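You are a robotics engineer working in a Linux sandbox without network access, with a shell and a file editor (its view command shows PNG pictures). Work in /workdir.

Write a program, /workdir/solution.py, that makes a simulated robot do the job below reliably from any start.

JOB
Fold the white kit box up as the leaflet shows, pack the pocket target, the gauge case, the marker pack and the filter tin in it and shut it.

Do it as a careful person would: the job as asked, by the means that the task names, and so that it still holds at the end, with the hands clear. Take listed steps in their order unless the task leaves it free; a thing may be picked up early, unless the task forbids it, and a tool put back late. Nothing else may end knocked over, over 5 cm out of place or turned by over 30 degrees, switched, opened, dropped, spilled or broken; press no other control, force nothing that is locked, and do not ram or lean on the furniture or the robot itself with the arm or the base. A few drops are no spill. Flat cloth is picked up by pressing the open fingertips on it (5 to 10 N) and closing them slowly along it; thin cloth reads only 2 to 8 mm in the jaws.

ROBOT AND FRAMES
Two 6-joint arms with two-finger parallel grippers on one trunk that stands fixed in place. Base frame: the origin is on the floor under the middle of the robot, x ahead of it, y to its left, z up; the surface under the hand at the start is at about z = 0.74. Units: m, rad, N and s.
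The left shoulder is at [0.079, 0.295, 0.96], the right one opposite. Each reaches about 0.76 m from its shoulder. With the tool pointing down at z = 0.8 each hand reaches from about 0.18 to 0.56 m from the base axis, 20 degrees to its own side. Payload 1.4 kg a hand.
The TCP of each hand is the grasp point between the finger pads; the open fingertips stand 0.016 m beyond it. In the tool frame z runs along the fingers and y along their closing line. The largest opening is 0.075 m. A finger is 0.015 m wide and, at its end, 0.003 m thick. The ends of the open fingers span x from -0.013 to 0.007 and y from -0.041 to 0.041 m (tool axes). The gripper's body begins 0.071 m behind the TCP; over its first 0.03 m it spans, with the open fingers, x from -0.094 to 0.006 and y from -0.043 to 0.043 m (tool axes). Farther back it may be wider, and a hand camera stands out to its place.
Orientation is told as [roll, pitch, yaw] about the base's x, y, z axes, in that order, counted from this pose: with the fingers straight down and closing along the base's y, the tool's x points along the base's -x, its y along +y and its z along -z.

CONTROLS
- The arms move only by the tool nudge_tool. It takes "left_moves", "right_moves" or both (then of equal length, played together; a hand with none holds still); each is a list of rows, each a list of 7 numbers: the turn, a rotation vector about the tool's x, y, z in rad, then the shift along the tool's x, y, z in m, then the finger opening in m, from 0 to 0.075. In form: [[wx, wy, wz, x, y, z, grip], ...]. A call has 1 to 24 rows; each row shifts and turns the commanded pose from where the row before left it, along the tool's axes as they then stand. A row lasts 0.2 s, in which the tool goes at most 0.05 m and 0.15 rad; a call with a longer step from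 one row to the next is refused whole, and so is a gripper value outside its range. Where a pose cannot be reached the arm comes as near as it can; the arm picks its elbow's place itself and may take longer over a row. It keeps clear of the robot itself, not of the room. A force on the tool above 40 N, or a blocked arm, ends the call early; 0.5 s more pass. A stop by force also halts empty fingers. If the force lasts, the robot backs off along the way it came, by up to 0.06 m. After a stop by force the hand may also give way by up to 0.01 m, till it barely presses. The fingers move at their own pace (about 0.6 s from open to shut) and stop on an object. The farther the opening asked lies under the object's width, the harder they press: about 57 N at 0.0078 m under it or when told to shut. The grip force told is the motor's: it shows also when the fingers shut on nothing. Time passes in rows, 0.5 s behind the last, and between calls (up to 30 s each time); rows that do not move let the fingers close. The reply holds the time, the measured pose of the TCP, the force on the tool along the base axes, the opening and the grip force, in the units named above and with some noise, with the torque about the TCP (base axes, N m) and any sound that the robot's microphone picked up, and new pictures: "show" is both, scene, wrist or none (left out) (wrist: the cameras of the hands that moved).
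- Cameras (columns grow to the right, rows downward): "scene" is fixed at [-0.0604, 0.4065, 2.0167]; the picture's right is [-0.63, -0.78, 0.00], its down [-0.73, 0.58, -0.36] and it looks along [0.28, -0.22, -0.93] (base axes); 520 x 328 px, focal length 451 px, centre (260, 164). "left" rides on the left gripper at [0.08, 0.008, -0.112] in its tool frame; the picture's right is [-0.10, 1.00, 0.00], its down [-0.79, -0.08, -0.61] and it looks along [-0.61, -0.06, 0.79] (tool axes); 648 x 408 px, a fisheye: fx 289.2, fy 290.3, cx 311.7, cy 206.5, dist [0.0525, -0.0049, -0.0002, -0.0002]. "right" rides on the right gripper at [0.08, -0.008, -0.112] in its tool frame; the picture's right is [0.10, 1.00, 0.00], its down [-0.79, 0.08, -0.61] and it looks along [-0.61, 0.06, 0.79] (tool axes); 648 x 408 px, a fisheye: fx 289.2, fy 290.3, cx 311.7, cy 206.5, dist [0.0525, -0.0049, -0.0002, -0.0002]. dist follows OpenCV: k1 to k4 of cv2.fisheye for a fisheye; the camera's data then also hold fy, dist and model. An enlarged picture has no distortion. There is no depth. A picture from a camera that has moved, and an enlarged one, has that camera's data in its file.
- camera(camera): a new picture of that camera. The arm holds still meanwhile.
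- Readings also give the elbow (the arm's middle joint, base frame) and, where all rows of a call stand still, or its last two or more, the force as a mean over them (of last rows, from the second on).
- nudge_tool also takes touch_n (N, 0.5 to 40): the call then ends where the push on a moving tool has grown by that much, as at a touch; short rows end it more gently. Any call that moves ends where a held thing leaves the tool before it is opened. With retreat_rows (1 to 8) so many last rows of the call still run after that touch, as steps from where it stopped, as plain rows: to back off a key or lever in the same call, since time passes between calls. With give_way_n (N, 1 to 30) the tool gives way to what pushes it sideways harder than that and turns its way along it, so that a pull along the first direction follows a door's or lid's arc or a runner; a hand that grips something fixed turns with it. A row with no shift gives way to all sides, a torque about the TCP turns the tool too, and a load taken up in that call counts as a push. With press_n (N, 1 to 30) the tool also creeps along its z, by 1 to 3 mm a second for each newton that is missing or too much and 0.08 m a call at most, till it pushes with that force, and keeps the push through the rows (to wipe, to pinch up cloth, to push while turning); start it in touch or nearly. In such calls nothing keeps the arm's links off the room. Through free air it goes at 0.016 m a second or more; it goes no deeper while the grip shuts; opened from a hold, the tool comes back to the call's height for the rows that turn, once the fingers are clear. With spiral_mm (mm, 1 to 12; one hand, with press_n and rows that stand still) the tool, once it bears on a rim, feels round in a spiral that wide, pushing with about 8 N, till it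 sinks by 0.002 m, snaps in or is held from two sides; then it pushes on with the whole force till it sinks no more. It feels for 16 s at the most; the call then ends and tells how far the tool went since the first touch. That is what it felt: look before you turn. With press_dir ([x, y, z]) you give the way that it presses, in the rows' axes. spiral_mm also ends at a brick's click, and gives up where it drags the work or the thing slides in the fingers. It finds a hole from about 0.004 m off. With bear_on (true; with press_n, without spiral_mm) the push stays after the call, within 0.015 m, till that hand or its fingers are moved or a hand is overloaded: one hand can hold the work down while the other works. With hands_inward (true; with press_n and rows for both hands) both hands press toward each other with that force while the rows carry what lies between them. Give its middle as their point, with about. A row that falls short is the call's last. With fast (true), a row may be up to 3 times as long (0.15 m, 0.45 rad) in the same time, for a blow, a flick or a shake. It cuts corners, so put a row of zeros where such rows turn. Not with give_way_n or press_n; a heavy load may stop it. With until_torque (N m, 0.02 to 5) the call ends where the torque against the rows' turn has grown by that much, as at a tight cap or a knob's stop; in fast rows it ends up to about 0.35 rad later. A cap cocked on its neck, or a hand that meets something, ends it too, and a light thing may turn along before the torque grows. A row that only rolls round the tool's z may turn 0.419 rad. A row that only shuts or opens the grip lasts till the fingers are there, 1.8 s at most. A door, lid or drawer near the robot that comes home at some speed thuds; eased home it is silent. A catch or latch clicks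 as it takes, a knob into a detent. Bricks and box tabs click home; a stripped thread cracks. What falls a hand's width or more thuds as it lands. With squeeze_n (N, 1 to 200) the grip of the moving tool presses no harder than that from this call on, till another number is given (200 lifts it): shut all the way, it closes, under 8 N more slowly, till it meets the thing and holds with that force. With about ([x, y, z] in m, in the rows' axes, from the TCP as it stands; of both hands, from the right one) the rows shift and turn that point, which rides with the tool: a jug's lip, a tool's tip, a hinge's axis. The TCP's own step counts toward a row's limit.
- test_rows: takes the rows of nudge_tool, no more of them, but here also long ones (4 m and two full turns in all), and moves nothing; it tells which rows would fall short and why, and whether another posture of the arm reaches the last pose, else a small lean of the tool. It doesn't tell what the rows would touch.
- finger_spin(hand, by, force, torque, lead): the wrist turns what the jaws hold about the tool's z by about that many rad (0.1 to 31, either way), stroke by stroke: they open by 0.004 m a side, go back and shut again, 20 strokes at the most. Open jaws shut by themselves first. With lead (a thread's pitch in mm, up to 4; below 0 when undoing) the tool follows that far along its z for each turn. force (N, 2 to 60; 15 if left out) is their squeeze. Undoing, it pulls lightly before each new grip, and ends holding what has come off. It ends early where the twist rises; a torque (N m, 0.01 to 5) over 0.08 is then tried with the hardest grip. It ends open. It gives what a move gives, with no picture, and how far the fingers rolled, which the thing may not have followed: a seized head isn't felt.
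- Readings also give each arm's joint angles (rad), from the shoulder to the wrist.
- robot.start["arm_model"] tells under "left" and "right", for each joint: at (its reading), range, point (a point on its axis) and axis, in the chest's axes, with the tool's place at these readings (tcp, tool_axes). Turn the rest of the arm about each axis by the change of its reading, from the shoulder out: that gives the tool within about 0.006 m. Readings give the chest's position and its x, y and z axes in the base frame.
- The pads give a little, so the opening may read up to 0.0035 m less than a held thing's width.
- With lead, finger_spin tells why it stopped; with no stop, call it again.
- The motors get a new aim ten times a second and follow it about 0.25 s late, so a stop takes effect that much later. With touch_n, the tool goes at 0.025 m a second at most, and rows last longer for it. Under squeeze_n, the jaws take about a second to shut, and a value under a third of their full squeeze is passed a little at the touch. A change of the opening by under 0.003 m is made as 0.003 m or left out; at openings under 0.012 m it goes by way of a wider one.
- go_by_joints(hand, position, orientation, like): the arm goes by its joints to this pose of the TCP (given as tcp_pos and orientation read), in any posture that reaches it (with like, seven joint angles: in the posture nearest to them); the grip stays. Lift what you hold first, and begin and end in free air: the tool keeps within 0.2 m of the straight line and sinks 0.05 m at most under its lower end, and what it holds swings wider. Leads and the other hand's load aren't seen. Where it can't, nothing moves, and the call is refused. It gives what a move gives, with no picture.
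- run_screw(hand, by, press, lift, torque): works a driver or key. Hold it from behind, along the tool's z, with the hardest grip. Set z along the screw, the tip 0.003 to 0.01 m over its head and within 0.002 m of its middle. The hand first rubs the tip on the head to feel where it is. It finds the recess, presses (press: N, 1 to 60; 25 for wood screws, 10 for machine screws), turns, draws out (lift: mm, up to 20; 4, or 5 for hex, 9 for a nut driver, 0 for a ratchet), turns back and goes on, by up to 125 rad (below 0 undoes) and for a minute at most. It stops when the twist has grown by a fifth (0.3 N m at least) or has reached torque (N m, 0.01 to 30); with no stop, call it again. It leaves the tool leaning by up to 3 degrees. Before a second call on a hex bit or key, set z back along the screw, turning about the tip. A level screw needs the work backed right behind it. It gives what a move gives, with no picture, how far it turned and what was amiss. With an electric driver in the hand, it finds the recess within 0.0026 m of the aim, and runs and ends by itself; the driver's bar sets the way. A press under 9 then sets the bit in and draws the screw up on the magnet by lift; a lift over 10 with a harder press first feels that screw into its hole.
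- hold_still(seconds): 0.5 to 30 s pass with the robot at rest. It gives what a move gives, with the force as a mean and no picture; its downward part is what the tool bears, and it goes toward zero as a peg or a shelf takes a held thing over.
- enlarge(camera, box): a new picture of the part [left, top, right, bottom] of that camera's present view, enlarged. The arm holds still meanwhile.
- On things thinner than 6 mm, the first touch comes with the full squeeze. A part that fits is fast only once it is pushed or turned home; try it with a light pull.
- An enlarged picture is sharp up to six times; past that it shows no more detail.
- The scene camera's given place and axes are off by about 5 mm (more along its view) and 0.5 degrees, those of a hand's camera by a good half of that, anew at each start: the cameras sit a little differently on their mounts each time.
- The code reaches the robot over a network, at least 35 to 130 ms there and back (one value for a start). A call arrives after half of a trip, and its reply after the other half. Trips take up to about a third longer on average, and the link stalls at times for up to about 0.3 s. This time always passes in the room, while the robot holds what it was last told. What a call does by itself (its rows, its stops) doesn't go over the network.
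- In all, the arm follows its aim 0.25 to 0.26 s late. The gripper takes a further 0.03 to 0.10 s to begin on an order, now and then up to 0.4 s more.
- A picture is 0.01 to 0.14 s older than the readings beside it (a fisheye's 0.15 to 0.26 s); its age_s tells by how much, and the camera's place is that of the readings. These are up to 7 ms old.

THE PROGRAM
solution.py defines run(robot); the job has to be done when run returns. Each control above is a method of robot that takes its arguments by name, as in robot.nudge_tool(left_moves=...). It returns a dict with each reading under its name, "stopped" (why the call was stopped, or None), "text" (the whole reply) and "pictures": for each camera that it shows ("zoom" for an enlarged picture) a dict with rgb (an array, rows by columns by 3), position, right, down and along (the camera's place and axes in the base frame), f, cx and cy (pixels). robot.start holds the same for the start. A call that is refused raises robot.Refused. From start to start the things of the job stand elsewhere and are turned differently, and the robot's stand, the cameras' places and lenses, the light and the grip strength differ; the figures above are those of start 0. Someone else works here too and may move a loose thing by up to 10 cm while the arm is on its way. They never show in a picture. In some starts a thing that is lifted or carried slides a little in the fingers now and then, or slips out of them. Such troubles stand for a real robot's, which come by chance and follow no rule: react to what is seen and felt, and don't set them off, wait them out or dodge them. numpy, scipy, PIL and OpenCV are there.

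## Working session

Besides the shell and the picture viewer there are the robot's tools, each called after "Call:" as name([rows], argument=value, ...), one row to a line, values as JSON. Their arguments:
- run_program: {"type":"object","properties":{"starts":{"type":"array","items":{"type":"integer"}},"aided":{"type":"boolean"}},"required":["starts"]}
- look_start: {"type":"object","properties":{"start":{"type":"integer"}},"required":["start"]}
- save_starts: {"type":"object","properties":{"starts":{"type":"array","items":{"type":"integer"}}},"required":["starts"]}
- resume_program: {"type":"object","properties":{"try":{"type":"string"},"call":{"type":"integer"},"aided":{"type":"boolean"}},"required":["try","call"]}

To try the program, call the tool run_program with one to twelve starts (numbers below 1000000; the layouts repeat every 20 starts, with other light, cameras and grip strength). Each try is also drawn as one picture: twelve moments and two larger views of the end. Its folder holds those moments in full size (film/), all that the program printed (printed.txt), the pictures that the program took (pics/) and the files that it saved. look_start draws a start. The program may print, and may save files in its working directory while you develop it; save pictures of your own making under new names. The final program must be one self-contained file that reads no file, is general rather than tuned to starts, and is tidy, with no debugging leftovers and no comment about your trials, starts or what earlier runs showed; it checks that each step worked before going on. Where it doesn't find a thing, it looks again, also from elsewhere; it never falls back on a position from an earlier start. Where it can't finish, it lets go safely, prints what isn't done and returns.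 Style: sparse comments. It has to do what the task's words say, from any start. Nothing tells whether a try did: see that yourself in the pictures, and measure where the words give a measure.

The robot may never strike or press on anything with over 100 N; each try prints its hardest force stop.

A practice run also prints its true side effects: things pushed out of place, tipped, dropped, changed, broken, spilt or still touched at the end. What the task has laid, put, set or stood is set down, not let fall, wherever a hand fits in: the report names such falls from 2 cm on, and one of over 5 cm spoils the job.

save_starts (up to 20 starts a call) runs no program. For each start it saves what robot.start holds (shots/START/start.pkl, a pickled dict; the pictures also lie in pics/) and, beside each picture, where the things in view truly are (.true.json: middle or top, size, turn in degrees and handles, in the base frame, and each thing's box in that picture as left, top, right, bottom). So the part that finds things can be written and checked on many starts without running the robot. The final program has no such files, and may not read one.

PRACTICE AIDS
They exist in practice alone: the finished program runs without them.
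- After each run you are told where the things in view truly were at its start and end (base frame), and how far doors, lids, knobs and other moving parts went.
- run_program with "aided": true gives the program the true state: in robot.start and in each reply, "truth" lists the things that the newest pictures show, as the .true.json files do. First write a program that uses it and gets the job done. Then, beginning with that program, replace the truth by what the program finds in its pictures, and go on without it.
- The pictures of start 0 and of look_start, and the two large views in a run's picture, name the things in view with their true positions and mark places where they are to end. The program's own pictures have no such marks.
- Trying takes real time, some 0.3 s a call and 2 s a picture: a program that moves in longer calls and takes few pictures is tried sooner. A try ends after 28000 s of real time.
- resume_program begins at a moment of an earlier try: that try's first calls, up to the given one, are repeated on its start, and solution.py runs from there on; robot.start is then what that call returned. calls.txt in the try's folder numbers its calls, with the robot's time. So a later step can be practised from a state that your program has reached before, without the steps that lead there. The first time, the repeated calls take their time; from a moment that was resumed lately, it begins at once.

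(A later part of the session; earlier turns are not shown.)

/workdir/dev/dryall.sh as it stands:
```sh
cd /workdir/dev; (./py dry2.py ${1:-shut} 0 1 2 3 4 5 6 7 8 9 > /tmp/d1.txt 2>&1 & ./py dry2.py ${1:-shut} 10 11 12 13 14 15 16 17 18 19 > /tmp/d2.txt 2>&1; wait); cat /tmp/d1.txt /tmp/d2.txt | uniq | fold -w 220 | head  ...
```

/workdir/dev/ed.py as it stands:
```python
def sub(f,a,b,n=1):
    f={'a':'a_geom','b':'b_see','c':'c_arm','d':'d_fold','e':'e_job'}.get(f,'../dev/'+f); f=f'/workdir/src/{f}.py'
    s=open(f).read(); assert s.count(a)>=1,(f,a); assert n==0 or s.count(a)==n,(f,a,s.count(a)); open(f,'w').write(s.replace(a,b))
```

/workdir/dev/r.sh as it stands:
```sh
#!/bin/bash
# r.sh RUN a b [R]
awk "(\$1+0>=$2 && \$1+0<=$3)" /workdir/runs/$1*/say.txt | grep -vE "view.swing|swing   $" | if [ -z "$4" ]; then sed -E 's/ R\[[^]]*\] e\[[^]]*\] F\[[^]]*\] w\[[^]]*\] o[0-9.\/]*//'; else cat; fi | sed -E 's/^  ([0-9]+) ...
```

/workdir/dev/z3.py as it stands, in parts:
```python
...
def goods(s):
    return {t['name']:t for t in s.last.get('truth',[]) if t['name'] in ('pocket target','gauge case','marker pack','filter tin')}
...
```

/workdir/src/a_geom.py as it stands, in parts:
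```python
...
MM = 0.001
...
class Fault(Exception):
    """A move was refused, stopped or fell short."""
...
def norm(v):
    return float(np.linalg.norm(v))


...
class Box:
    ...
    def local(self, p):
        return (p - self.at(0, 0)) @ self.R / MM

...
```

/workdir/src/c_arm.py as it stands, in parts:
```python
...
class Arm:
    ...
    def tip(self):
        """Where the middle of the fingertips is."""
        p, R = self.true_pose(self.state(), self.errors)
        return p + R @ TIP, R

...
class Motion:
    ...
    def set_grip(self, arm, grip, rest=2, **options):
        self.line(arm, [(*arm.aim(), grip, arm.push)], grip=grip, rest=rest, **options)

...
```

```bash
cd /workdir; cat src/c_arm.py; cat dev/pk.sh; cat dev/mk2.py
```

```text
# ---------------------------------------------------------------- the arms

JOINTS = [0, 1, 3, 4, 5, 6]
TIP = np.array([0, 0, 0.0143])
OPEN = 0.075
STAND_FRONT = 0.184
STIFFNESS = np.array([80.0, 80, 80, 10, 10, 10])
LINK_MASS = np.array([1.4, 1.0, 0.45, 0.4, 0.65])
USUAL_LOAD = np.array([7.5, 4.5, 0.6, 0])
NO_PUSH = np.zeros(6)
# Spread of an arm's errors: joint zeros, sag, backlash, camera shift and turn, stand tilt and shift.
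ERROR_SPREAD = np.r_[[0.05] * 6, 0.004, 0.006, 0.012, 0.02, 0.003, [0.003] * 3, [0.006] * 3,
                     0.012, 0.012, 0.015, 0.015, 0.008]


def wrench(force, torque=(0, 0, 0)):
    return np.r_[force, torque]


def read_pose(reply, hand):
    R = Rotation.from_euler('xyz', reply[hand + '_orientation']).as_matrix() @ DOWN
    return np.array(reply[hand + '_tcp_pos'], float), R


class Chain:
    """An arm's nominal kinematics."""

    def __init__(self, start, hand):
        model = start['arm_model'][hand]
        C, origin = np.array(start['chest axes'], float).T, np.array(start['chest position'], float)
        self.zero = np.array(model['at'])[JOINTS]
        self.low, self.high = np.array(model['range'])[JOINTS].T
        self.points = np.array(model['point'])[JOINTS] @ C.T + origin
        self.axes = np.array([unit(a) for a in np.array(model['axis'])[JOINTS] @ C.T])
        self.p = C @ np.array(model['tcp']) + origin
        self.R = Rotation.from_matrix(C @ np.array(model['tool_axes']).T).as_matrix()
        self.generators = [(skew(a), skew(a) @ skew(a)) for a in self.axes]

    def forward(self, q):
        """The TCP's pose, and a point and the direction of each joint's axis."""
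        R, t, points, axes = np.eye(3), np.zeros(3), [], []
        for point, axis, (K, KK), d in zip(self.points, self.axes, self.generators, q - self.zero):
            points.append(R @ point + t)
            axes.append(R @ axis)
            Q = np.eye(3) + np.sin(d) * K + (1 - np.cos(d)) * KK
            t, R = t + R @ (point - Q @ point), R @ Q
        return R @ self.p + t, R @ self.R, np.array(points), np.array(axes)

    def inverse(self, p, R, q, beyond=0.0):
        for _ in range(40):
            at, axes_now, points, axes = self.forward(q)
            miss = np.r_[p - at, 0.2 * rotvec(R @ axes_now.T)]
            if miss @ miss < 1e-9:
                break
            J = np.vstack([np.cross(axes, at - points).T, 0.2 * axes.T])
            d = J.T @ np.linalg.solve(J @ J.T + 1e-4 * np.eye(6), miss)
            q = np.clip(q + d * min(1, 0.4 / np.abs(d).max()), self.low - beyond, self.high + beyond)
        return q, norm(miss)


class Arm:
    """One soft arm: its readings, its command, and a model of where its fingertips truly are."""

    def __init__(self, start, name):
        self.name, self.chain = name, Chain(start, name)
        self.base = self.chain.points[0]
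        self.errors = np.zeros(len(ERROR_SPREAD))
        self.q, self.backlash = np.array(start[name + '_joint angles'])[JOINTS], 0.0
        self.read(start)
        self.rebase()
        self.command, self.grip, self.adrift = read_pose(start, name), self.opening, False
        (p, R), (eye, axes) = self.command, camera_pose(start['pictures'][name])
        self.mount = R.T @ (eye - p), R.T @ axes

    def read(self, reply):
        if self.name + '_tcp_pos' in reply:
            guess = np.array(reply[self.name + '_joint angles'])[JOINTS]
            q = self.chain.inverse(*read_pose(reply, self.name), guess)[0]
            self.backlash = float(np.clip(self.backlash + (q[0] - self.q[0]) / 0.01, -1, 1))
            self.q, self.opening = q, reply[self.name + '_opening']
            self.squeeze = reply[self.name + '_grasp_force']

    def rebase(self):
        self.goal, self.asked, self.lead, self.push = self.q, self.q, np.zeros(6), NO_PUSH

    def load(self, q):
        """Gravity's torque on the second to fifth joint."""
        p, R, points, axes = self.chain.forward(q)
        centres = np.vstack([(points[1:5] + points[2:6]) / 2, p + R @ [-0.044, 0, -0.1]])
        moments = np.cumsum((centres * LINK_MASS[:, None])[::-1], 0)[::-1]
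        moments -= np.cumsum(LINK_MASS[::-1])[::-1, None] * points[1:]
        return -9.81 * (axes[1:5, 0] * moments[:4, 1] - axes[1:5, 1] * moments[:4, 0])

    def state(self, q=None):
        return (self.q, self.load(self.q), self.backlash) if q is None else (q, self.load(q), 0.0)

    def joint_errors(self, state, errors):
        _, load, backlash = state
        return errors[:6] + np.r_[errors[10] * backlash, errors[6:10] * (load - USUAL_LOAD), 0]

    def true_pose(self, state, errors):
        p, R = self.chain.forward(state[0] + self.joint_errors(state, errors))[:2]
        K = skew([errors[17], errors[18], 0])
        Q = np.eye(3) + K + K @ K / 2
        return self.base + Q @ (p - self.base) + errors[19:22], Q @ R

    def camera(self, state, errors):
        p, R = self.true_pose(state, errors)
        return p + R @ (self.mount[0] + errors[11:14]), R @ matrix(errors[14:17]) @ self.mount[1]

    def tip(self):
        """Where the middle of the fingertips is."""
        p, R = self.true_pose(self.state(), self.errors)
        return p + R @ TIP, R

    def aim(self):
        """Where it was last sent."""
        p, R = self.true_pose(self.state(self.goal), self.errors)
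        return p + R @ TIP, R

    def solve(self, tip, R, q):
        """Joint readings near q at which the fingertips truly have this pose, and how far that falls short."""
        Q = matrix([-self.errors[17], -self.errors[18], 0])
        p = self.base + Q @ (tip - R @ TIP - self.base - self.errors[19:22])
        offset = self.joint_errors(self.state(q), self.errors)
        true, miss = self.chain.inverse(p, Q @ R, q + offset, beyond=0.3)
        q = true - self.joint_errors(self.state(true - offset), self.errors)
        over = np.maximum(0, np.maximum(self.chain.low + 0.03 - q, q - self.chain.high + 0.03)).sum()
        return q, miss + 0.2 * (over + max(0, 0.42 - q[2]))

    def posture(self, tip, R):
        bearing = np.radians(self.bearing(tip))
        roll = np.radians(wrap(np.degrees(np.arctan2(-R[1, 0] - R[0, 1], R[1, 1] - R[0, 0]) - bearing)))
        roll = np.clip(roll if self.name == 'left' else -roll, -2, 2)
        return self.solve(tip, R, np.array([bearing * self.chain.axes[0, 2], 0.6, 1.7, 0.7, 1.57, roll]))

    def bearing(self, p):
        return np.degrees(np.arctan2(p[1] - self.base[1], p[0] - self.base[0]))

    def reaches(self, pose):
        """Whether the arm gets there, and its command stays clear of the robot's stand."""
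        q, miss = self.posture(*pose[:2])
        p, R = self.chain.forward(q + self.give(q, np.r_[pose[3], NO_PUSH] if len(pose) > 3 else NO_PUSH))[:2]
        body, camera = p + R @ TIP - R[:, 2] * 0.1, p + R @ self.mount[0]
        return (miss < 0.0005 and (body[0] - 0.043 * abs(R[0, 1]) > STAND_FRONT or body[2] > 0.95)
                and (camera[0] > STAND_FRONT + 0.01 or camera[2] > 0.878))

    def outward(self, p):
        return unit((p - self.base) * [1, 1, 0])

    def facing(self, p, lean=0.0, spin=0.0, sway=0.0):
        """Tool axes at p, leaning back toward this arm's own stand."""
        return (about(UP, self.bearing(p)) @ about([0, 1, 0], -lean) @ about([1, 0, 0], sway)
                @ about(UP, spin) @ DOWN)

    def upright(self, p, lean=0.0, spin=0.0):
        """The steepest such tool that reaches p with room to spare."""
        spare = p + 0.03 * (self.outward(p) + UP)
        for lean in np.arange(lean, 56, 5.0):
            if self.reaches((spare, self.facing(p, lean, spin))):
                return self.facing(p, lean, spin)
        raise Fault(f'the {self.name} hand cannot reach {np.round(p, 3)}')

    def plan(self, waypoints, step=0.02, turn=0.1, grip=None, rest=0):
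        """Rows (joints, grip, push) along straight lines through waypoints (tip, axes[, grip[, push]])."""
        (p0, R0), g0, F0 = self.aim(), self.grip if grip is None else grip, self.push
        q, rows = self.goal, []
        for p, R, *more in waypoints:
            g, F = more[0] if more else g0, np.r_[more[1], NO_PUSH][:6] if len(more) > 1 else NO_PUSH
            w = rotvec(R @ R0.T)
            n = int(max(norm(p - p0) / step, norm(w) / turn, norm((F - F0)[:3]) / 5) - 1e-6) + 1
            for f in np.arange(1, n + 1) / n:
                q, miss = self.solve(p0 + f * (p - p0), matrix(f * w) @ R0, q)
                if miss > 0.002:
                    raise Fault(f'the {self.name} hand cannot reach {np.round(p, 3)}')
                rows.append((q, g0 + f * (g - g0), F0 + f * (F - F0)))
            p0, R0, g0, F0 = p, R, g, F
        return rows + rows[-1:] * rest

    def friction(self, q):
        """How far each joint trails its command."""
        load = np.abs(self.load(q))
        return np.array([0.0039, 0.0031 + 0.00138 * load[0], 0.0031 + 0.00125 * load[1], 0.0105, 0.009, 0.0075])

    def give(self, q, push):
        """How far the joints yield to a push of the fingertips."""
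        p, R, points, axes = self.chain.forward(q)
        give = (np.cross(axes, p + R @ TIP - points) @ push[:3] + axes @ push[3:6]) / STIFFNESS
        return give * min(1, 0.1 / max(norm(give @ np.cross(axes, p - points)), 1e-9))

    def orders(self, rows):
        """What to ask of the joints so that they keep to the rows despite their friction and give."""
        orders, before, lead = [], self.goal, self.lead
        for q, grip, push in rows:
            lead, before = np.clip(lead + (q - before) / 0.0007, -1, 1), q
            asked = np.clip(q + lead * self.friction(q) + self.give(q, push),
                            self.chain.low + 0.005, self.chain.high - 0.005)
            orders.append((asked, q, lead, push, grip))
        return orders

    def moves(self, orders):
        """The rows of nudge_tool for these orders, and the commanded pose that they end in."""
        (p0, R0), moves = self.command, []
        for asked, *_, grip in orders:
            p, R = self.chain.forward(asked)[:2]
            w, d = rotvec(R0.T @ R), R0.T @ (p - p0)
            k = min(1, 0.148 / max(norm(w), 1e-9), 0.049 / max(norm(d), 1e-9))
            p0, R0 = p0 + R0 @ d * k, R0 @ matrix(w * k)
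            moves.append([float(v) for v in (*w * k, *d * k, np.clip(grip, 0, OPEN))])
        return moves, (p0, R0)


def calibrate(arm, shots, pose, fixed):
    """Fit an arm's errors, and unless fixed the blank's pose, to camera poses seen on the flat blank."""
    def misses(x):
        at = pose if fixed else x[-3:]
        R, origin = about(UP, at[2]), np.r_[at[:2], TABLE]
        out = [x[:-3], (x[-3:] - pose) * fixed]
        for state, eye, axes, weight in shots:
            p, Q = arm.camera(state, x[:-3] * ERROR_SPREAD)
            out.append(weight @ np.r_[R.T @ (p - origin) - eye, rotvec(R.T @ Q @ axes.T)])
        return np.concatenate(out)

    scale = np.r_[np.ones(len(ERROR_SPREAD)), 0.02, 0.02, 3]
    x = least_squares(misses, np.r_[arm.errors / ERROR_SPREAD, pose], x_scale=scale,
                      loss='soft_l1', f_scale=2, max_nfev=15).x
    arm.errors = x[:-3] * ERROR_SPREAD
    return x[-3:]


class Motion:
    """Moves the fingertips along planned lines."""

    def __init__(self, robot):
        self.robot, self.reply, self.heard = robot, robot.start, ''
        self.left, self.right = self.arms = Arm(robot.start, 'left'), Arm(robot.start, 'right')

    def call(self, control, **arguments):
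        try:
            self.reply = getattr(self.robot, control)(**arguments)
        except self.robot.Refused as refusal:
            raise Fault(str(refusal))
        self.heard += str(self.reply.get('heard') or '')
        for arm in self.arms:
            arm.read(self.reply)
        return self.reply

    def play(self, plans, loose=False, show=None, **options):
        """Run planned rows; with loose, go on where the fingers lose their hold."""
        n, i = max(map(len, plans.values())), 0
        orders = {arm: arm.orders(rows + rows[-1:] * (n - len(rows))) for arm, rows in plans.items()}
        while i < n:
            for arm in self.arms:
                if arm not in orders and arm.adrift and arm.push.any():  # a stop drops the other hand's push
                    orders[arm] = [(arm.asked, arm.goal, arm.lead, arm.push, arm.grip)] * n
            sent = {arm: arm.moves(orders[arm][i:i + 24]) for arm in orders}
            pictures = {'show': show} if show and i + 24 >= n else {}
            reply = self.call('nudge_tool', **{arm.name + '_moves': sent[arm][0] for arm in sent},
                              **options, **pictures)
            trouble = reply['stopped'] or next((t for t in reply['text'].split('\n') if 'out of reach' in t), None)
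            for arm in sent:
                arm.command = sent[arm][1]
                arm.asked, arm.goal, arm.lead, arm.push, arm.grip = orders[arm][i:i + 24][-1]
            for arm in self.arms:
                if reply['stopped'] or trouble and arm in plans:
                    arm.command, arm.adrift = read_pose(reply, arm.name), True
                if trouble and arm in plans:
                    arm.rebase()
            if not trouble:
                i += 24
            elif loose and 'left the tool' in trouble:
                row = re.search(r'row (\d+)', trouble)
                i += max(1, int(row[1]) - 1) if row else 24
            else:
                raise Fault(trouble)

    def line(self, arm, waypoints, step=0.02, turn=0.1, grip=None, rest=0, **options):
        self.play({arm: arm.plan(waypoints, step, turn, grip, rest)}, **options)

    def swing(self, arm, tip, R, grip=None, rest=0, **options):
        """Go by the joints through free air. Rows only add up, so work starts from an absolute command."""
        if arm.adrift or 'show' not in options:
            p, Q = arm.command
            self.call('go_by_joints', hand=arm.name, position=p.tolist(),
                      orientation=Rotation.from_matrix(Q @ DOWN).as_euler('xyz').tolist())
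            arm.adrift = False
        q0, (q1, miss) = arm.goal, arm.posture(tip, R)
        if miss > 0.002:
            raise Fault(f'the {arm.name} hand cannot reach {np.round(tip, 3)}')
        path = [arm.chain.forward(q0 + f * (q1 - q0)) for f in np.linspace(0, 1, 9)]
        n = 1 + int(8 * max(max(norm(a[0] - b[0]) / 0.04, norm(rotvec(a[1] @ b[1].T)) / 0.135)
                            for a, b in zip(path, path[1:])))
        rows = [(q0 + f * (q1 - q0), arm.grip if grip is None else grip, NO_PUSH) for f in np.arange(1, n + 1) / n]
        self.play({arm: rows + rows[-1:] * rest}, **options)

    def set_grip(self, arm, grip, rest=2, **options):
        self.line(arm, [(*arm.aim(), grip, arm.push)], grip=grip, rest=rest, **options)

    def rise(self, arm, height=0.11):
        """Ease off and draw back along the fingers."""
        p, R = arm.tip()[0], arm.aim()[1]
        if arm.push.any():
            self.line(arm, [(p, R, arm.grip, UP * min(0, arm.push[2]) / 2)], loose=True)
        top = p + UP * 0.012 - R[:, 2] / max(0.5, -R[2, 2]) * max(0, TABLE + height - p[2])
        ways = [(top - d * arm.outward(p), R) for d in (0, 0.03, -0.03, 0.06, 0.1)]
        self.line(arm, [(p + UP * 0.012, R), next(filter(arm.reaches, ways), ways[0])], step=0.03, loose=True)

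    def press(self, arm, p, R, force):
        """Stand the shut fingertips on a point and keep pressing."""
        self.swing(arm, p + UP * 0.09, R, grip=0)
        p = p + UP * 0.006 * norm(R[:2, 2])
        self.line(arm, [(p + UP * 0.004, R), (p, R, 0, -UP * 3), (p, R, 0, -UP * force)], step=0.015)

    def wait(self, seconds):
        self.call('hold_still', seconds=seconds)
#!/bin/bash
# packing digest
for f in /workdir/runs/$1*/say.txt; do echo "## $f"; python3 - $f <<'PY'
import re,sys
out=[];on='saved back_wall' not in open(sys.argv[1]).read()
for l in open(sys.argv[1]):
    if 'saved back_wall' in l: on=True
    if not on: continue
    if l.startswith('FAULT'): out.append('\n !'+' '.join(l.split()[1:2]+l.split()[3:9]))
    elif l.startswith('END'): out.append('\n'+l[:200])
    elif l.startswith('spy'):
        e=re.findall(r'ERR \[(.*)\] (.*)',l)
        out.append('-' if 'None' in l else ('+' if e and max(abs(int(x)) for x in e[0][0].split())<6 else '+'+str(e and e[0])))
    elif 'topple.swing' in l and 'R[' in l: out.append('TOPPLE')
    for g in re.findall(r'(?:(?:pocke|gauge|marke|filte)\[[^]]*\])|BOX\[[^]]*\]',l):
        if g[0]=='B' or int(g[6:-1].split()[2])<790 or abs(int(g[6:-1].split()[4]))>8: out.append(l.split()[0]+':'+g)
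print(' '.join(out))
PY
done
# mk2.py [final] [truth=1] [upto=step] [from=run:step] [exp=file]
import sys,glob,base64,re
A=dict((a.split('=')+[1])[:2] for a in sys.argv[1:]); src='\n\n'.join(open(f).read() for f in sorted(glob.glob('/workdir/src/*.py')))
if 'final' not in A:
    if 'from' in A:
        run,step=A.pop('from').split(':'); d=glob.glob(f'/workdir/runs/{run}*')[0]; A['after']=step
        A['state']=base64.b64encode(open(f'{d}/state_{step}.pkl','rb').read()).decode()
        print(d.split('/')[-1],re.findall(f'== saved {step} at call (\\d+)',open(d+'/say.txt').read()))
    src+=open('/workdir/dev/ov.py').read()+(open(f'/workdir/dev/{A["exp"]}.py').read() if 'exp' in A else '')+f'\nCFG={A!r}\n'
open('/workdir/solution.py','w').write(src); compile(src,'s','exec')
```

```bash
cd /workdir; cat dev/ov.py; ./dev/pk.sh 113 2>&1 | cut -c1-200 | head -70
```

```text
# ======== development overlay
import pickle,sys,base64,traceback,time,zlib
LOG=[]
SHORT={'right side':'sideR','left side':'sideL','right front ear':'fearR','left front ear':'fearL','right back ear':'bearR','left back ear':'bearL','front wall':'front','wall top':'top','inner wall':'inner','back wall':'back','lid':'lid','lid flap':'flap','right lid wing':'wingR','left lid wing':'wingL'}
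GOODN=('pocket target','gauge case','marker pack','filter tin')
def say(*a): LOG.append(dict(tag='say',t=' '.join(str(np.round(x,1)) if isinstance(x,(np.ndarray,float)) else str(x) for x in a)))
def I(v): return '['+' '.join(f'{x:.0f}' for x in v)+']'
def felt(a):
    p,R,P,A=a.chain.forward(a.q); lag=a.friction(a.q)
    return np.linalg.lstsq(np.cross(A,p+R@TIP-P)/(STIFFNESS*lag)[:,None],(a.asked-a.q)/lag-a.lead,rcond=None)[0]
class Spy:
    def __init__(s,robot): s._r=robot; s.start=robot.start; s.Refused=robot.Refused; s.n=0
    def __getattr__(s,name):
        def f(**k):
            r=getattr(s._r,name)(**k); s.n+=1
            return r
        return f
def where():
    f=sys._getframe(2); out=[]
    while f:
        if f.f_code.co_name not in ('call','play','line','repeat','run','<module>','look','estimate','<lambda>','views','main') and 'solution' in f.f_code.co_filename: out.append(f.f_code.co_name)
        f=f.f_back
    return '.'.join(out[:2][::-1])
class Dev(Job):
    T=None
    def note_truth(s,r):
        if s.T is None: s.T=dict(ang={},goods={},box=None,boff=np.zeros(3),tilt=0)
        T=s.T; ch=[]
        for t in r.get('truth',[]):
            k=SHORT.get(t['name'][14:])
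            if k and 'now' in t:
                if abs(t['now']-T.setdefault('shown',{}).get(k,0))>1.5: T['shown'][k]=t['now']; ch.append(f'{k}={t["now"]:.0f}')
                T['ang'][k]=t['now']
            elif t['name']=='white kit box':
                b=np.r_[t['centre'][:2],t['yaw']]
                if T['box'] is None or norm((b-T.get('sb',b))[:2])>.0015 or abs(wrap(b[2]-T.get('sb',b)[2]))>1.5 or abs(t.get('tilt',0)-T['tilt'])>1: ch.append(f'BOX{I(b*[1e3,1e3,1])}'+(f't{t["tilt"]}' if t.get('tilt') else '')); T['sb']=b
                T['box']=b; T['tilt']=t.get('tilt',0)
            elif t['name'] in GOODN:
                g=np.r_[t['centre'],t.get('yaw',0),t.get('tilt',0)]; o=T['goods'].get(t['name'])
                if o is not None and norm((g-o)[:3])>.002: ch.append(t['name'][:5]+I(g*[1e3,1e3,1e3,1,1]))
                T['goods'][t['name']]=g
        return ' '.join(ch)
    def call(s,control,**k):
        if not hasattr(s,'rng'): s.rng=np.random.default_rng(int(CFG.get('seed',0))+int(1e4*abs(sum(s.robot.start['right_tcp_pos']))))
        try:
            mv=[a for a in s.arms if a.name+'_moves' in k]; w=where()
            pr=float(CFG.get('chaos',0))*(8 if re.search('roll_in|seat_tabs|lower_lid|tuck_flap|lift_lid|raise_front',w) else 1)*(s.robot.n>24)
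            if mv and 'show' not in k and s.rng.random()<pr and not w.startswith('recover'):
                n=s.rng.integers(1,len(k[mv[0].name+'_moves'])+1); k=dict(k); cmd={a:a.command for a in s.arms}; G={a:a.grip for a in s.arms}
                for a in mv:
                    k[a.name+'_moves']=k[a.name+'_moves'][:n]; p,R=a.command
                    for m in k[a.name+'_moves']: p,R=p+R@m[3:6],R@matrix(m[:3])
                    cmd[a]=p,R; G[a]=m[6]
                r=Job.call(s,control,**k); rows={}
                for a in s.arms:
                    (p,R),(q,Q)=cmd[a],read_pose(r,a.name); rows[a.name+'_moves']=[]
                    for f in (.5,1):
                        d,w_=R.T@(q-p)*f,rotvec(R.T@Q)*f; d*=min(1,.049/max(norm(d),1e-9)); w_*=min(1,.148/max(norm(w_),1e-9))
                        rows[a.name+'_moves'].append([*map(float,w_),*map(float,d),float(np.clip(G[a],0,OPEN))]); p,R=p+R@d,R@matrix(w_)
                s.note_truth(r); keep={a.name+x:r[a.name+x] for a in s.arms for x in('_tcp_pos','_orientation')}
                r=Job.call(s,control,**rows); r=s.reply={**r,**keep,'stopped':r['stopped'] or f'stopped in row {n}: CHAOS'}
            else: r=Job.call(s,control,**k)
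        except Fault as e: say('REFUSED',control,e); raise
        s.pend=(where(),[a for a in s.arms if a.name+'_moves' in k],s.note_truth(r),control)
        if control!='nudge_tool': s.trace()
        return r
    def trace(s):
        if not getattr(s,'pend',None): return
        w,arms,ch,control=s.pend; s.pend=None; r=s.reply; b=s.box or Box([0,0,0]); t=f'  {s.robot.n} {w}'
        for a in arms:
            (p,R),(q,Q)=a.tip(),a.aim(); t+=f' {a.name[0].upper()}{I(b.local(p))} e{I((p-q)@b.R/MM)} F{I(felt(a)@b.R)} w{I(np.degrees(rotvec(R@Q.T)@b.R))} o{a.opening/MM:.1f}/{a.squeeze:.0f}'
        bad=r['stopped'] or next((x for x in r['text'].split('\n') if 'out of reach' in x),'')
        say(t,ch,r.get('heard') or '',('!! '+bad[:150]) if bad else '')
    def play(s,*a,**k):
        try: Job.play(s,*a,**k)
        finally: s.trace()
    def line(s,arm,wp,*a,**k):
        fr=sys._getframe(1)
        if CFG.get('drop') and s.taken_from and fr.f_code.co_name=='put' and k.get('step')==.025 and fr.f_locals['name'] not in s.__dict__.setdefault('dropped',[]) and s.rng.random()<float(CFG['drop']):
            s.dropped.append(fr.f_locals['name']); X=s.box.local(wp[-1][0])[0]; Y=s.rng.uniform(*eval(CFG.get('ys','-100,-62'))); Q=wp[-1][1]
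            rows=arm.plan(wp,step=.025,rest=3); i=next(i for i,r in enumerate(rows) if s.box.local(arm.true_pose(arm.state(r[0]),arm.errors)[0])[1]>Y)
            s.play({arm:[(q,g if j<i else .06,F) for j,(q,g,F) in enumerate(rows[:i+2]+rows[i+1:i+2]*3)]},loose=True); s.set_grip(arm,0,rest=4,loose=True); raise Fault(f'DROP {Y:.0f}')
        return Job.line(s,arm,wp,*a,**k)
    def recover(s,fault):
        say('FAULT',s.robot.n,where(),str(fault)[:200],[f.name for f in traceback.extract_tb(fault.__traceback__)][1:5]); Job.recover(s,fault)
        s.nf=getattr(s,'nf',0)+1
        if s.nf==int(CFG.get('strict',99)): raise Unfinished('strict')
    def repeat(s,what,times,*a): return Job.repeat(s,what,min(times,int(CFG.get('times',99))),*a)
    def view(s,arm,*a,**k):
        v=Job.view(s,arm,*a,**k); c=s.reply['pictures'][arm.name]
        v.id=len(LOG); LOG.append(dict(tag='view',n=s.robot.n,where=where(),arm=arm.name,pic={**c,'rgb':cv2.imencode('.jpg',c['rgb'],[cv2.IMWRITE_JPEG_QUALITY,95])[1]},eye=v.eye,axes=v.axes,tip=arm.tip(),opening=arm.opening,T=pickle.loads(pickle.dumps(s.T))))
        return v
    def true_box(s): return Box(s.T['box']+s.T['boff'],s.T['ang'])
    def estimate(s,views,*a,**k):
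        e=dict(tag='look',n=s.robot.n,where=where(),ids=[v.id for v in views],args=a,kw=k,prior=(s.box.pose,s.box.angles),T=pickle.loads(pickle.dumps(s.T))); LOG.append(e)
        aided=s.T['box'] is not None
        if CFG.get('truth'): b=s.true_box(); msg=''
        else:
            t0=time.time(); b=Job.estimate(s,views,*a,**k); msg=f'{time.time()-t0:.1f}s'
            if b is None: say('look',s.robot.n,e['where'],'NOT FOUND'); return b
            if aided:
                t=s.true_box(); d=b.pose-t.pose; d[2]=wrap(d[2])
                msg+=f' ERR {I(d*[1e3,1e3,1])} '+' '.join(f'{n}{b[n]-t[n]:+.0f}' for n in NAMES[1:] if abs(b[n]-t[n])>3)
        e['got']=(b.pose,b.angles)
        say('look',s.robot.n,e['where'],I(b.pose*[1e3,1e3,1]),' '.join(f'{n}={b[n]:.0f}' for n in NAMES[1:] if abs(b[n]-s.box[n])>2.5),msg)
        return b
    def spy(s,view,name):
        if CFG.get('truth'):
            for k,g in s.T['goods'].items(): s.goods[k]=Good(k,np.r_[g[:2]+s.T['boff'][:2],g[2]-GOODS[k][0][2]/2e3],g[3]+90)
            return s.goods.get(name)
        g=Job.spy(s,view,name); msg=''
        if g and name in s.T['goods']:
            t=s.T['goods'][name]; msg=f'ERR {I((g.foot+UP*g.size[2]/2-t[:3]-np.r_[s.T["boff"][:2],0])*1e3)} {(g.yaw-t[3]+45)%90-45:.0f}'
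        if name: say('spy',s.robot.n,name[:6],(I(g.foot*1e3),g.yaw) if g else None,msg)
        return g
    def map_table(s,views):
        Job.map_table(s,views)
        if s.T['box'] is not None: s.T['boff']=s.box.pose-s.T['box']; s.T['boff'][2]=wrap(s.T['boff'][2])
        LOG.append(dict(tag='map',room=s.room,box=s.box.pose)); say('edge',s.table_edge*1e3,'boff',s.T['boff']*[1e3,1e3,1])
    def save(s,name):
        d={k:v for k,v in s.__dict__.items() if k not in('seen','rng','robot','reply','arms','left','right','box','pend')}
        d['goods']={k:(g.foot,g.yaw) for k,g in s.goods.items()}; d['box']=(s.box.pose,s.box.angles); d['n']=s.robot.n
        d['arms']=[({k:v for k,v in a.__dict__.items() if k!='chain'},a.chain.__dict__) for a in s.arms]
        open(f'state_{name}.pkl','wb').write(zlib.compress(pickle.dumps(d))); say('== saved',name,'at call',s.robot.n,f't={s.reply["time_s"]:.0f}')
def restore(blob,spy):
    d=pickle.loads(zlib.decompress(blob)); s=Dev.__new__(Dev); s.robot=spy; s.reply=spy.start; spy.n=d.pop('n'); arms=[]
    for ad,cd in d.pop('arms'):
        a=Arm.__new__(Arm); a.__dict__.update(ad); a.chain=Chain.__new__(Chain); a.chain.__dict__.update(cd); arms.append(a)
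    s.__dict__.update(d); s.box=Box(*s.box); s.taken_from=s.set_down=None; s.looked=None; s.too_flat=12; s.setbacks=0; s.seatings=0; s.nf=0; s.goods={k:Good(k,*g) for k,g in d.get('goods',{}).items()}; s.arms=tuple(arms); s.left,s.right=arms
    return s
def run(robot):
    np.set_printoptions(suppress=True); spy=Spy(robot); names=[f.__name__ for f in Job.STEPS]
    if CFG.get('state'): s=restore(base64.b64decode(CFG['state']),spy)
    else: s=Dev(spy); s.note_truth(robot.start)
    try:
        if 'main' in globals() and CFG.get('state'): main(s)
        else:
            for n in names[names.index(CFG['after'])+1 if CFG.get('after') else 0:names.index(CFG.get('upto','shut'))+1]:
                getattr(s,n)(); s.save(n)
            if 'main' in globals(): main(s)
        say('END ok',' '.join(f'{k}={v:.0f}' for k,v in s.T['ang'].items()))
    except (Fault,Unfinished) as e:
        say('END FAILED',s.robot.n,repr(e)[:200],[f.name for f in traceback.extract_tb(e.__traceback__)][1:6])
        Job.recover(s,e); print('Not done:',e)
    except Exception: say('END CRASH',traceback.format_exc()[-700:])
    pickle.dump(LOG,open('log.pkl','wb')); open('say.txt','w').write('\n'.join(e['t'] for e in LOG if e['tag']=='say')+'\n')
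## /workdir/runs/113_start124/say.txt
+ + + 432:pocke[348 -44 762 -92 90] 
 !433 DROP -103 ['put', 'line'] - - - - - - - - TOPPLE TOPPLE 467:pocke[347 -69 748 85 180] 
 !467 the pocket target was not lying + + - + + - + + - + + - + + + 513:pocke[347 -73 748 86 180] 514:pocke[351 96 784 89 180] 515:pocke[351 96 751 89 180] + + + + 526:gauge[393 -262 754 -90 0] 527:BO
 !528 DROP -104 ['put', 'line'] + +('-7 1 3', '0') +('-10 -0 3', '-3') 
 !542 the gauge case is not in + + +('-6 1 3', '-2') 
 !556 the gauge case is not in 558:BOX[391 69 1] 560:BOX[394 73 2] 560:pocke[355 102 751 91 180] + +('-7 -1 3', '-2') +('-8 1 3', '-5') 
 !570 the gauge case is not in + +('-6 -0 3', '1') +('-7 -0 3', '1') 584:gauge[430 -52 750 -90 0] 585:gauge[430 107 770 -88 3] 586:gauge[438 113 753 -88 0] + + + + 598:marke[352 -52 749 -88 0] 
 !599 DROP -125 ['put', 'line'] + + + 613:marke[352 -57 749 -91 0] 614:marke[351 37 787 -86 1] 615:marke[351 38 752 -86 1] + - + + + 628:filte[447 -55 749 -89 0] 
 !629 DROP -121 ['put', 'line'] + + + 644:filte[446 48 784 -87 0] 645:filte[447 49 752 -87 0] + 
END ok bearR=90 wingR=94 flap=49 back=37 sideR=90 lid=-1 wingL=94 fearR=90 bearL=90 front=90 top=78 inner=102 sideL=89 fearL=90
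```

```bash
cd /workdir/dev; cp -r ../src ../src_bak_1200; PYTHONPATH=. python3 - <<'E'
from ed import sub
sub('e','''    def gap(self, points, name=None):
        """How far these points are from the box's walls and from the goods but the named one."""
        X, Y, _ = self.box.local(points).T
        walls = np.abs(np.maximum(np.abs(X) - 91.5, np.maximum(-81 - Y, Y - 86.5))).min() * MM - 0.003
        return min([walls] + [good.gap(points) for good in self.goods.values() if good.name != name])
''','''    def wall_gap(self, points, back=86.5):
        X, Y, _ = self.box.local(points).T
        return np.abs(np.max([np.abs(X) - 91.5, -81 - Y, Y - back], 0)).min() * MM - 0.003

    def gap(self, points, name=None):
        """How far these points are from the box's walls and from the goods but the named one."""
        return min([self.wall_gap(points)] + [good.gap(points) for good in self.goods.values() if good.name != name])
''')
sub('e','''        points = [good.foot + R @ [x, y * (width / 2 + 0.004), 0] for x in (-0.012, 0, 0.012) for y in (-1, 1)]
        return width, self.gap(np.array(points), good.name) + 0.004
''','''        # The fingers are thin at their ends, but thick at the height of the walls.
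        points = np.array([good.foot + R @ [x, y * (width / 2 + out), 0]
                           for out in (0.004, 0.009, 0.014, 0.019) for x in (-0.012, 0, 0.012) for y in (-1, 1)])
        return width, min(self.gap(points[:6], good.name), self.wall_gap(points, 105)) + 0.004
''')
sub('e','''            if not good or norm(good.foot - before.foot) > 0.012:
                return None
''','''            if not good and self.setbacks and height < 0.05:
                break
            if not good or norm(good.foot - before.foot) > 0.012:
                return None
''')
sub('e','''        self.set_grip(arm, 0, rest=5, squeeze_n=25)
''','''        if arm.tip()[0][2] > p[2] + 0.009:
            raise Fault(f'the fingers do not get down to the {name}')
        self.set_grip(arm, 0, rest=5, squeeze_n=25)
''')
sub('e',"is not in the box', 10,","is not in the box', 12,")
E
grep -h "put " ../runs/109*/say.txt | grep -o "e\[[^]]*\]" | awk -F'[][ ]' '{print $4}' | sort -n | uniq -c; bash dryall.sh 2>&1 | tail -25
```

```text
      3 -9
      2 -8
      3 -7
      3 -6
      3 -5
     11 -4
     19 -3
     35 -2
     57 -1
     20 -0
     13 0
     10 1
      3 2
      1 3
      2 4
      1 22
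      1 23
      2 25
      1 41
      1 749
      8 751
     16 752
     21 753
      3 754
      1 769
      1 777
      1 798
      1 802
      2 803
      2 805
      3 806
      6 807
      2 808
      4 809
     11 810
      9 811
      2 812
      1 813
      1 814
0 ok 534 151; 1 ok 517 148; 2 ok 532 151; 3 ok 532 151; 4 ok 517 145; 5 ok 532 151; 6 ok 532 151; 7 ok 532 151; 8 ok 532 151; 9 ok 517 145; 10 ok 533 151; 11 ok 517 145; 12 ok 518 145; 13 ok 517 145; 14 ok 517 145; 15 ok
 532 151; 16 ok 532 151; 17 ok 533 151; 18 ok 533 151; 19 ok 533 151; 
```

```bash
cd /workdir/dev; python3 mk2.py strict=14 from=109_start124:back_wall drop=1 seed=2 ys=-130,-90
```

```text
109_start124 ['422']
```

Call:
resume_program(try="109_start124", call=422, aided=true)

```text
start 124: the program ran to its end; ended at 1511 s after 176 calls; force stops 0; side effects: none; picture: runs/114_start124/film.png
truly, at the start (base frame, m): white kit box middle [0.483, 0.223, 0.741], turned 173.0 degrees; pocket target middle [0.393, -0.184, 0.752], turned -90.0 degrees; white kit box inside top [0.483, 0.221, 0.743], turned 173.0 degrees; gauge case middle [0.393, -0.26, 0.754], turned -90.0 degrees; marker pack middle [0.497, -0.184, 0.753], turned -90.0 degrees; filter tin middle [0.497, -0.26, 0.753], turned -90.0 degrees; white kit box right back ear middle [0.355, 0.128, 0.741], turned to 0.0 degrees (shut 90.0, open 0.0); white kit box right lid wing middle [0.351, 0.018, 0.741], turned to 0.0 degrees (shut 90.0, open 0.0); kit goods tray middle [0.445, -0.222, 0.746], turned -90.0 degrees; white kit box lid flap middle [0.443, -0.092, 0.741], turned to 0.0 degrees (shut 90.0, open 0.0); white kit box back wall middle [0.469, 0.113, 0.741], turned to -0.0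 degrees (shut 90.0, open 0.0); white kit box right side middle [0.368, 0.237, 0.741], turned to 0.0 degrees (shut 90.0, open 0.0); white kit box lid middle [0.456, 0.008, 0.741], turned to 0.0 degrees (shut 90.0, open 0.0); white kit box left lid wing middle [0.56, -0.008, 0.741], turned to 0.0 degrees (shut 90.0, open 0.0); white kit box right front ear middle [0.382, 0.349, 0.741], turned to -0.0 degrees (shut 90.0, open 0.0); white kit box left back ear middle [0.584, 0.099, 0.741], turned to 0.0 degrees (shut 90.0, open 0.0)
truly, at the end (base frame, m): white kit box middle [0.389, 0.059, 0.741], turned -1.0 degrees; kit goods tray middle [0.445, -0.222, 0.746], turned -90.0 degrees; white kit box wall top middle [0.388, -0.024, 0.79], turned to 86.4 degrees (shut 90.0, open 0.0); white kit box front wall middle [0.388, -0.028, 0.766], turned to 89.4 degrees (shut 90.0, open 0.0); white kit box inner wall middle [0.388, -0.02, 0.766], turned to 92.7 degrees (shut 90.0, open 0.0); white kit box lid flap middle [0.388, -0.016, 0.763], turned to 85.0 degrees (shut 90.0, open 0.0); white kit box left side middle [0.297, 0.06, 0.766], turned to 89.6 degrees (shut 90.0, open 0.0); white kit box left lid wing middle [0.303, 0.065, 0.768], turned to 93.3 degrees (shut 90.0, open 0.0); white kit box lid middle [0.389, 0.066, 0.786], turned to 94.7 degrees (shut 90.0, open 0.0); white kit box right lid wing middle [0.474, 0.063, 0.768], turned to 93.6 degrees (shut 90.0, open 0.0); white kit box right side middle [0.48, 0.058, 0.766], turned to 90.1 degrees (shut 90.0, open 0.0)
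truly, parts that move: white kit box right back ear turns from 90 (shut) to 0 (open) degrees: 0 at the start, 0 to 89.9 on the way, 89.5 at the end; white kit box right lid wing turns from 90 (shut) to 0 (open) degrees: 0 at the start, 0 to 94.3 on the way, 93.6 at the end; white kit box lid flap turns from 90 (shut) to 0 (open) degrees: 0 at the start, 0 to 115.4 on the way, 85 at the end; white kit box back wall turns from 90 (shut) to 0 (open) degrees: -0 at the start, -0 to 90.5 on the way, 87.6 at the end; white kit box right side turns from 90 (shut) to 0 (open) degrees: 0 at the start, 0 to 90.1 on the way, 90.1 at the end; white kit box lid turns from 90 (shut) to 0 (open) degrees: 0 at the start, -0.3 to 94.8 on the way, 94.7 at the end; white kit box left lid wing turns from 90 (shut) to 0 (open) degrees: 0 at the start, 0 to 94.2 on the way, 93.3 at the end; white kit box right front ear turns from 90 (shut) to 0 (open) degrees: -0 at the start, -0 to -0 on the way, -0 at the end
```

```bash
cd /workdir/dev; ./pk.sh 114 2>&1 | cut -c1-260; python3 mk2.py strict=10
```

```text
## /workdir/runs/114_start124/say.txt
+ + + 432:pocke[348 -73 748 88 180] 
 !433 DROP -103 ['put', 'line'] + + + 447:pocke[349 -76 748 90 180] 448:pocke[353 94 785 90 180] 449:pocke[352 95 751 90 180] + + + + 461:gauge[426 -91 750 90 180] 
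 !462 DROP -96 ['put', 'line'] + + + 476:gauge[426 -93 750 90 180] 477:gauge[429 88 753 91 180] 
 !477 stopped in row 14 (right hand): + + + 492:gauge[429 86 753 90 180] 493:gauge[429 93 788 89 179] 494:gauge[429 95 753 89 180] + + + + 506:marke[341 -61 749 -90 0] 
 !507 DROP -107 ['put', 'line'] + + + 522:marke[346 32 777 180 1] 523:marke[347 33 752 180 0] + - + + + 536:filte[438 -69 749 -91 0] 
 !537 DROP -126 ['put', 'line'] + + + 552:filte[437 30 784 -31 1] 553:filte[439 32 753 -31 0] + 569:filte[438 31 752 -32 0] 
END ok bearR=90 wingR=94 flap=85 back=88 sideR=90 lid=95 wingL=93 fearR=90 bearL=90 front=89 top=86 inner=93 sideL=90 fearL=90
```

```bash
cd /workdir/dev; ./r.sh 114 474 480 | cut -c1-330; cat /workdir/runs/114_start124/calls.txt | sed -n '476,479p' | cut -c1-300
```

```text
474 reach_for   
475 put   
476 set_grip gauge[426 -93 750 90 180]  
477 put gauge[429 88 753 91 180]  !! row 14
478 rise L[-102 454 267] e[1 -1 -3] F[0 0 2] w[0 0 0] o50.2/0   
480 swing L[-102 455 260] e[0 0 0] F[0 0 0] w[0 0 0] o50.2/0   

476 1214.6 s nudge_tool
477 1219.2 s nudge_tool
478 1220.2 s nudge_tool
479 1221.1 s go_by_joints
```

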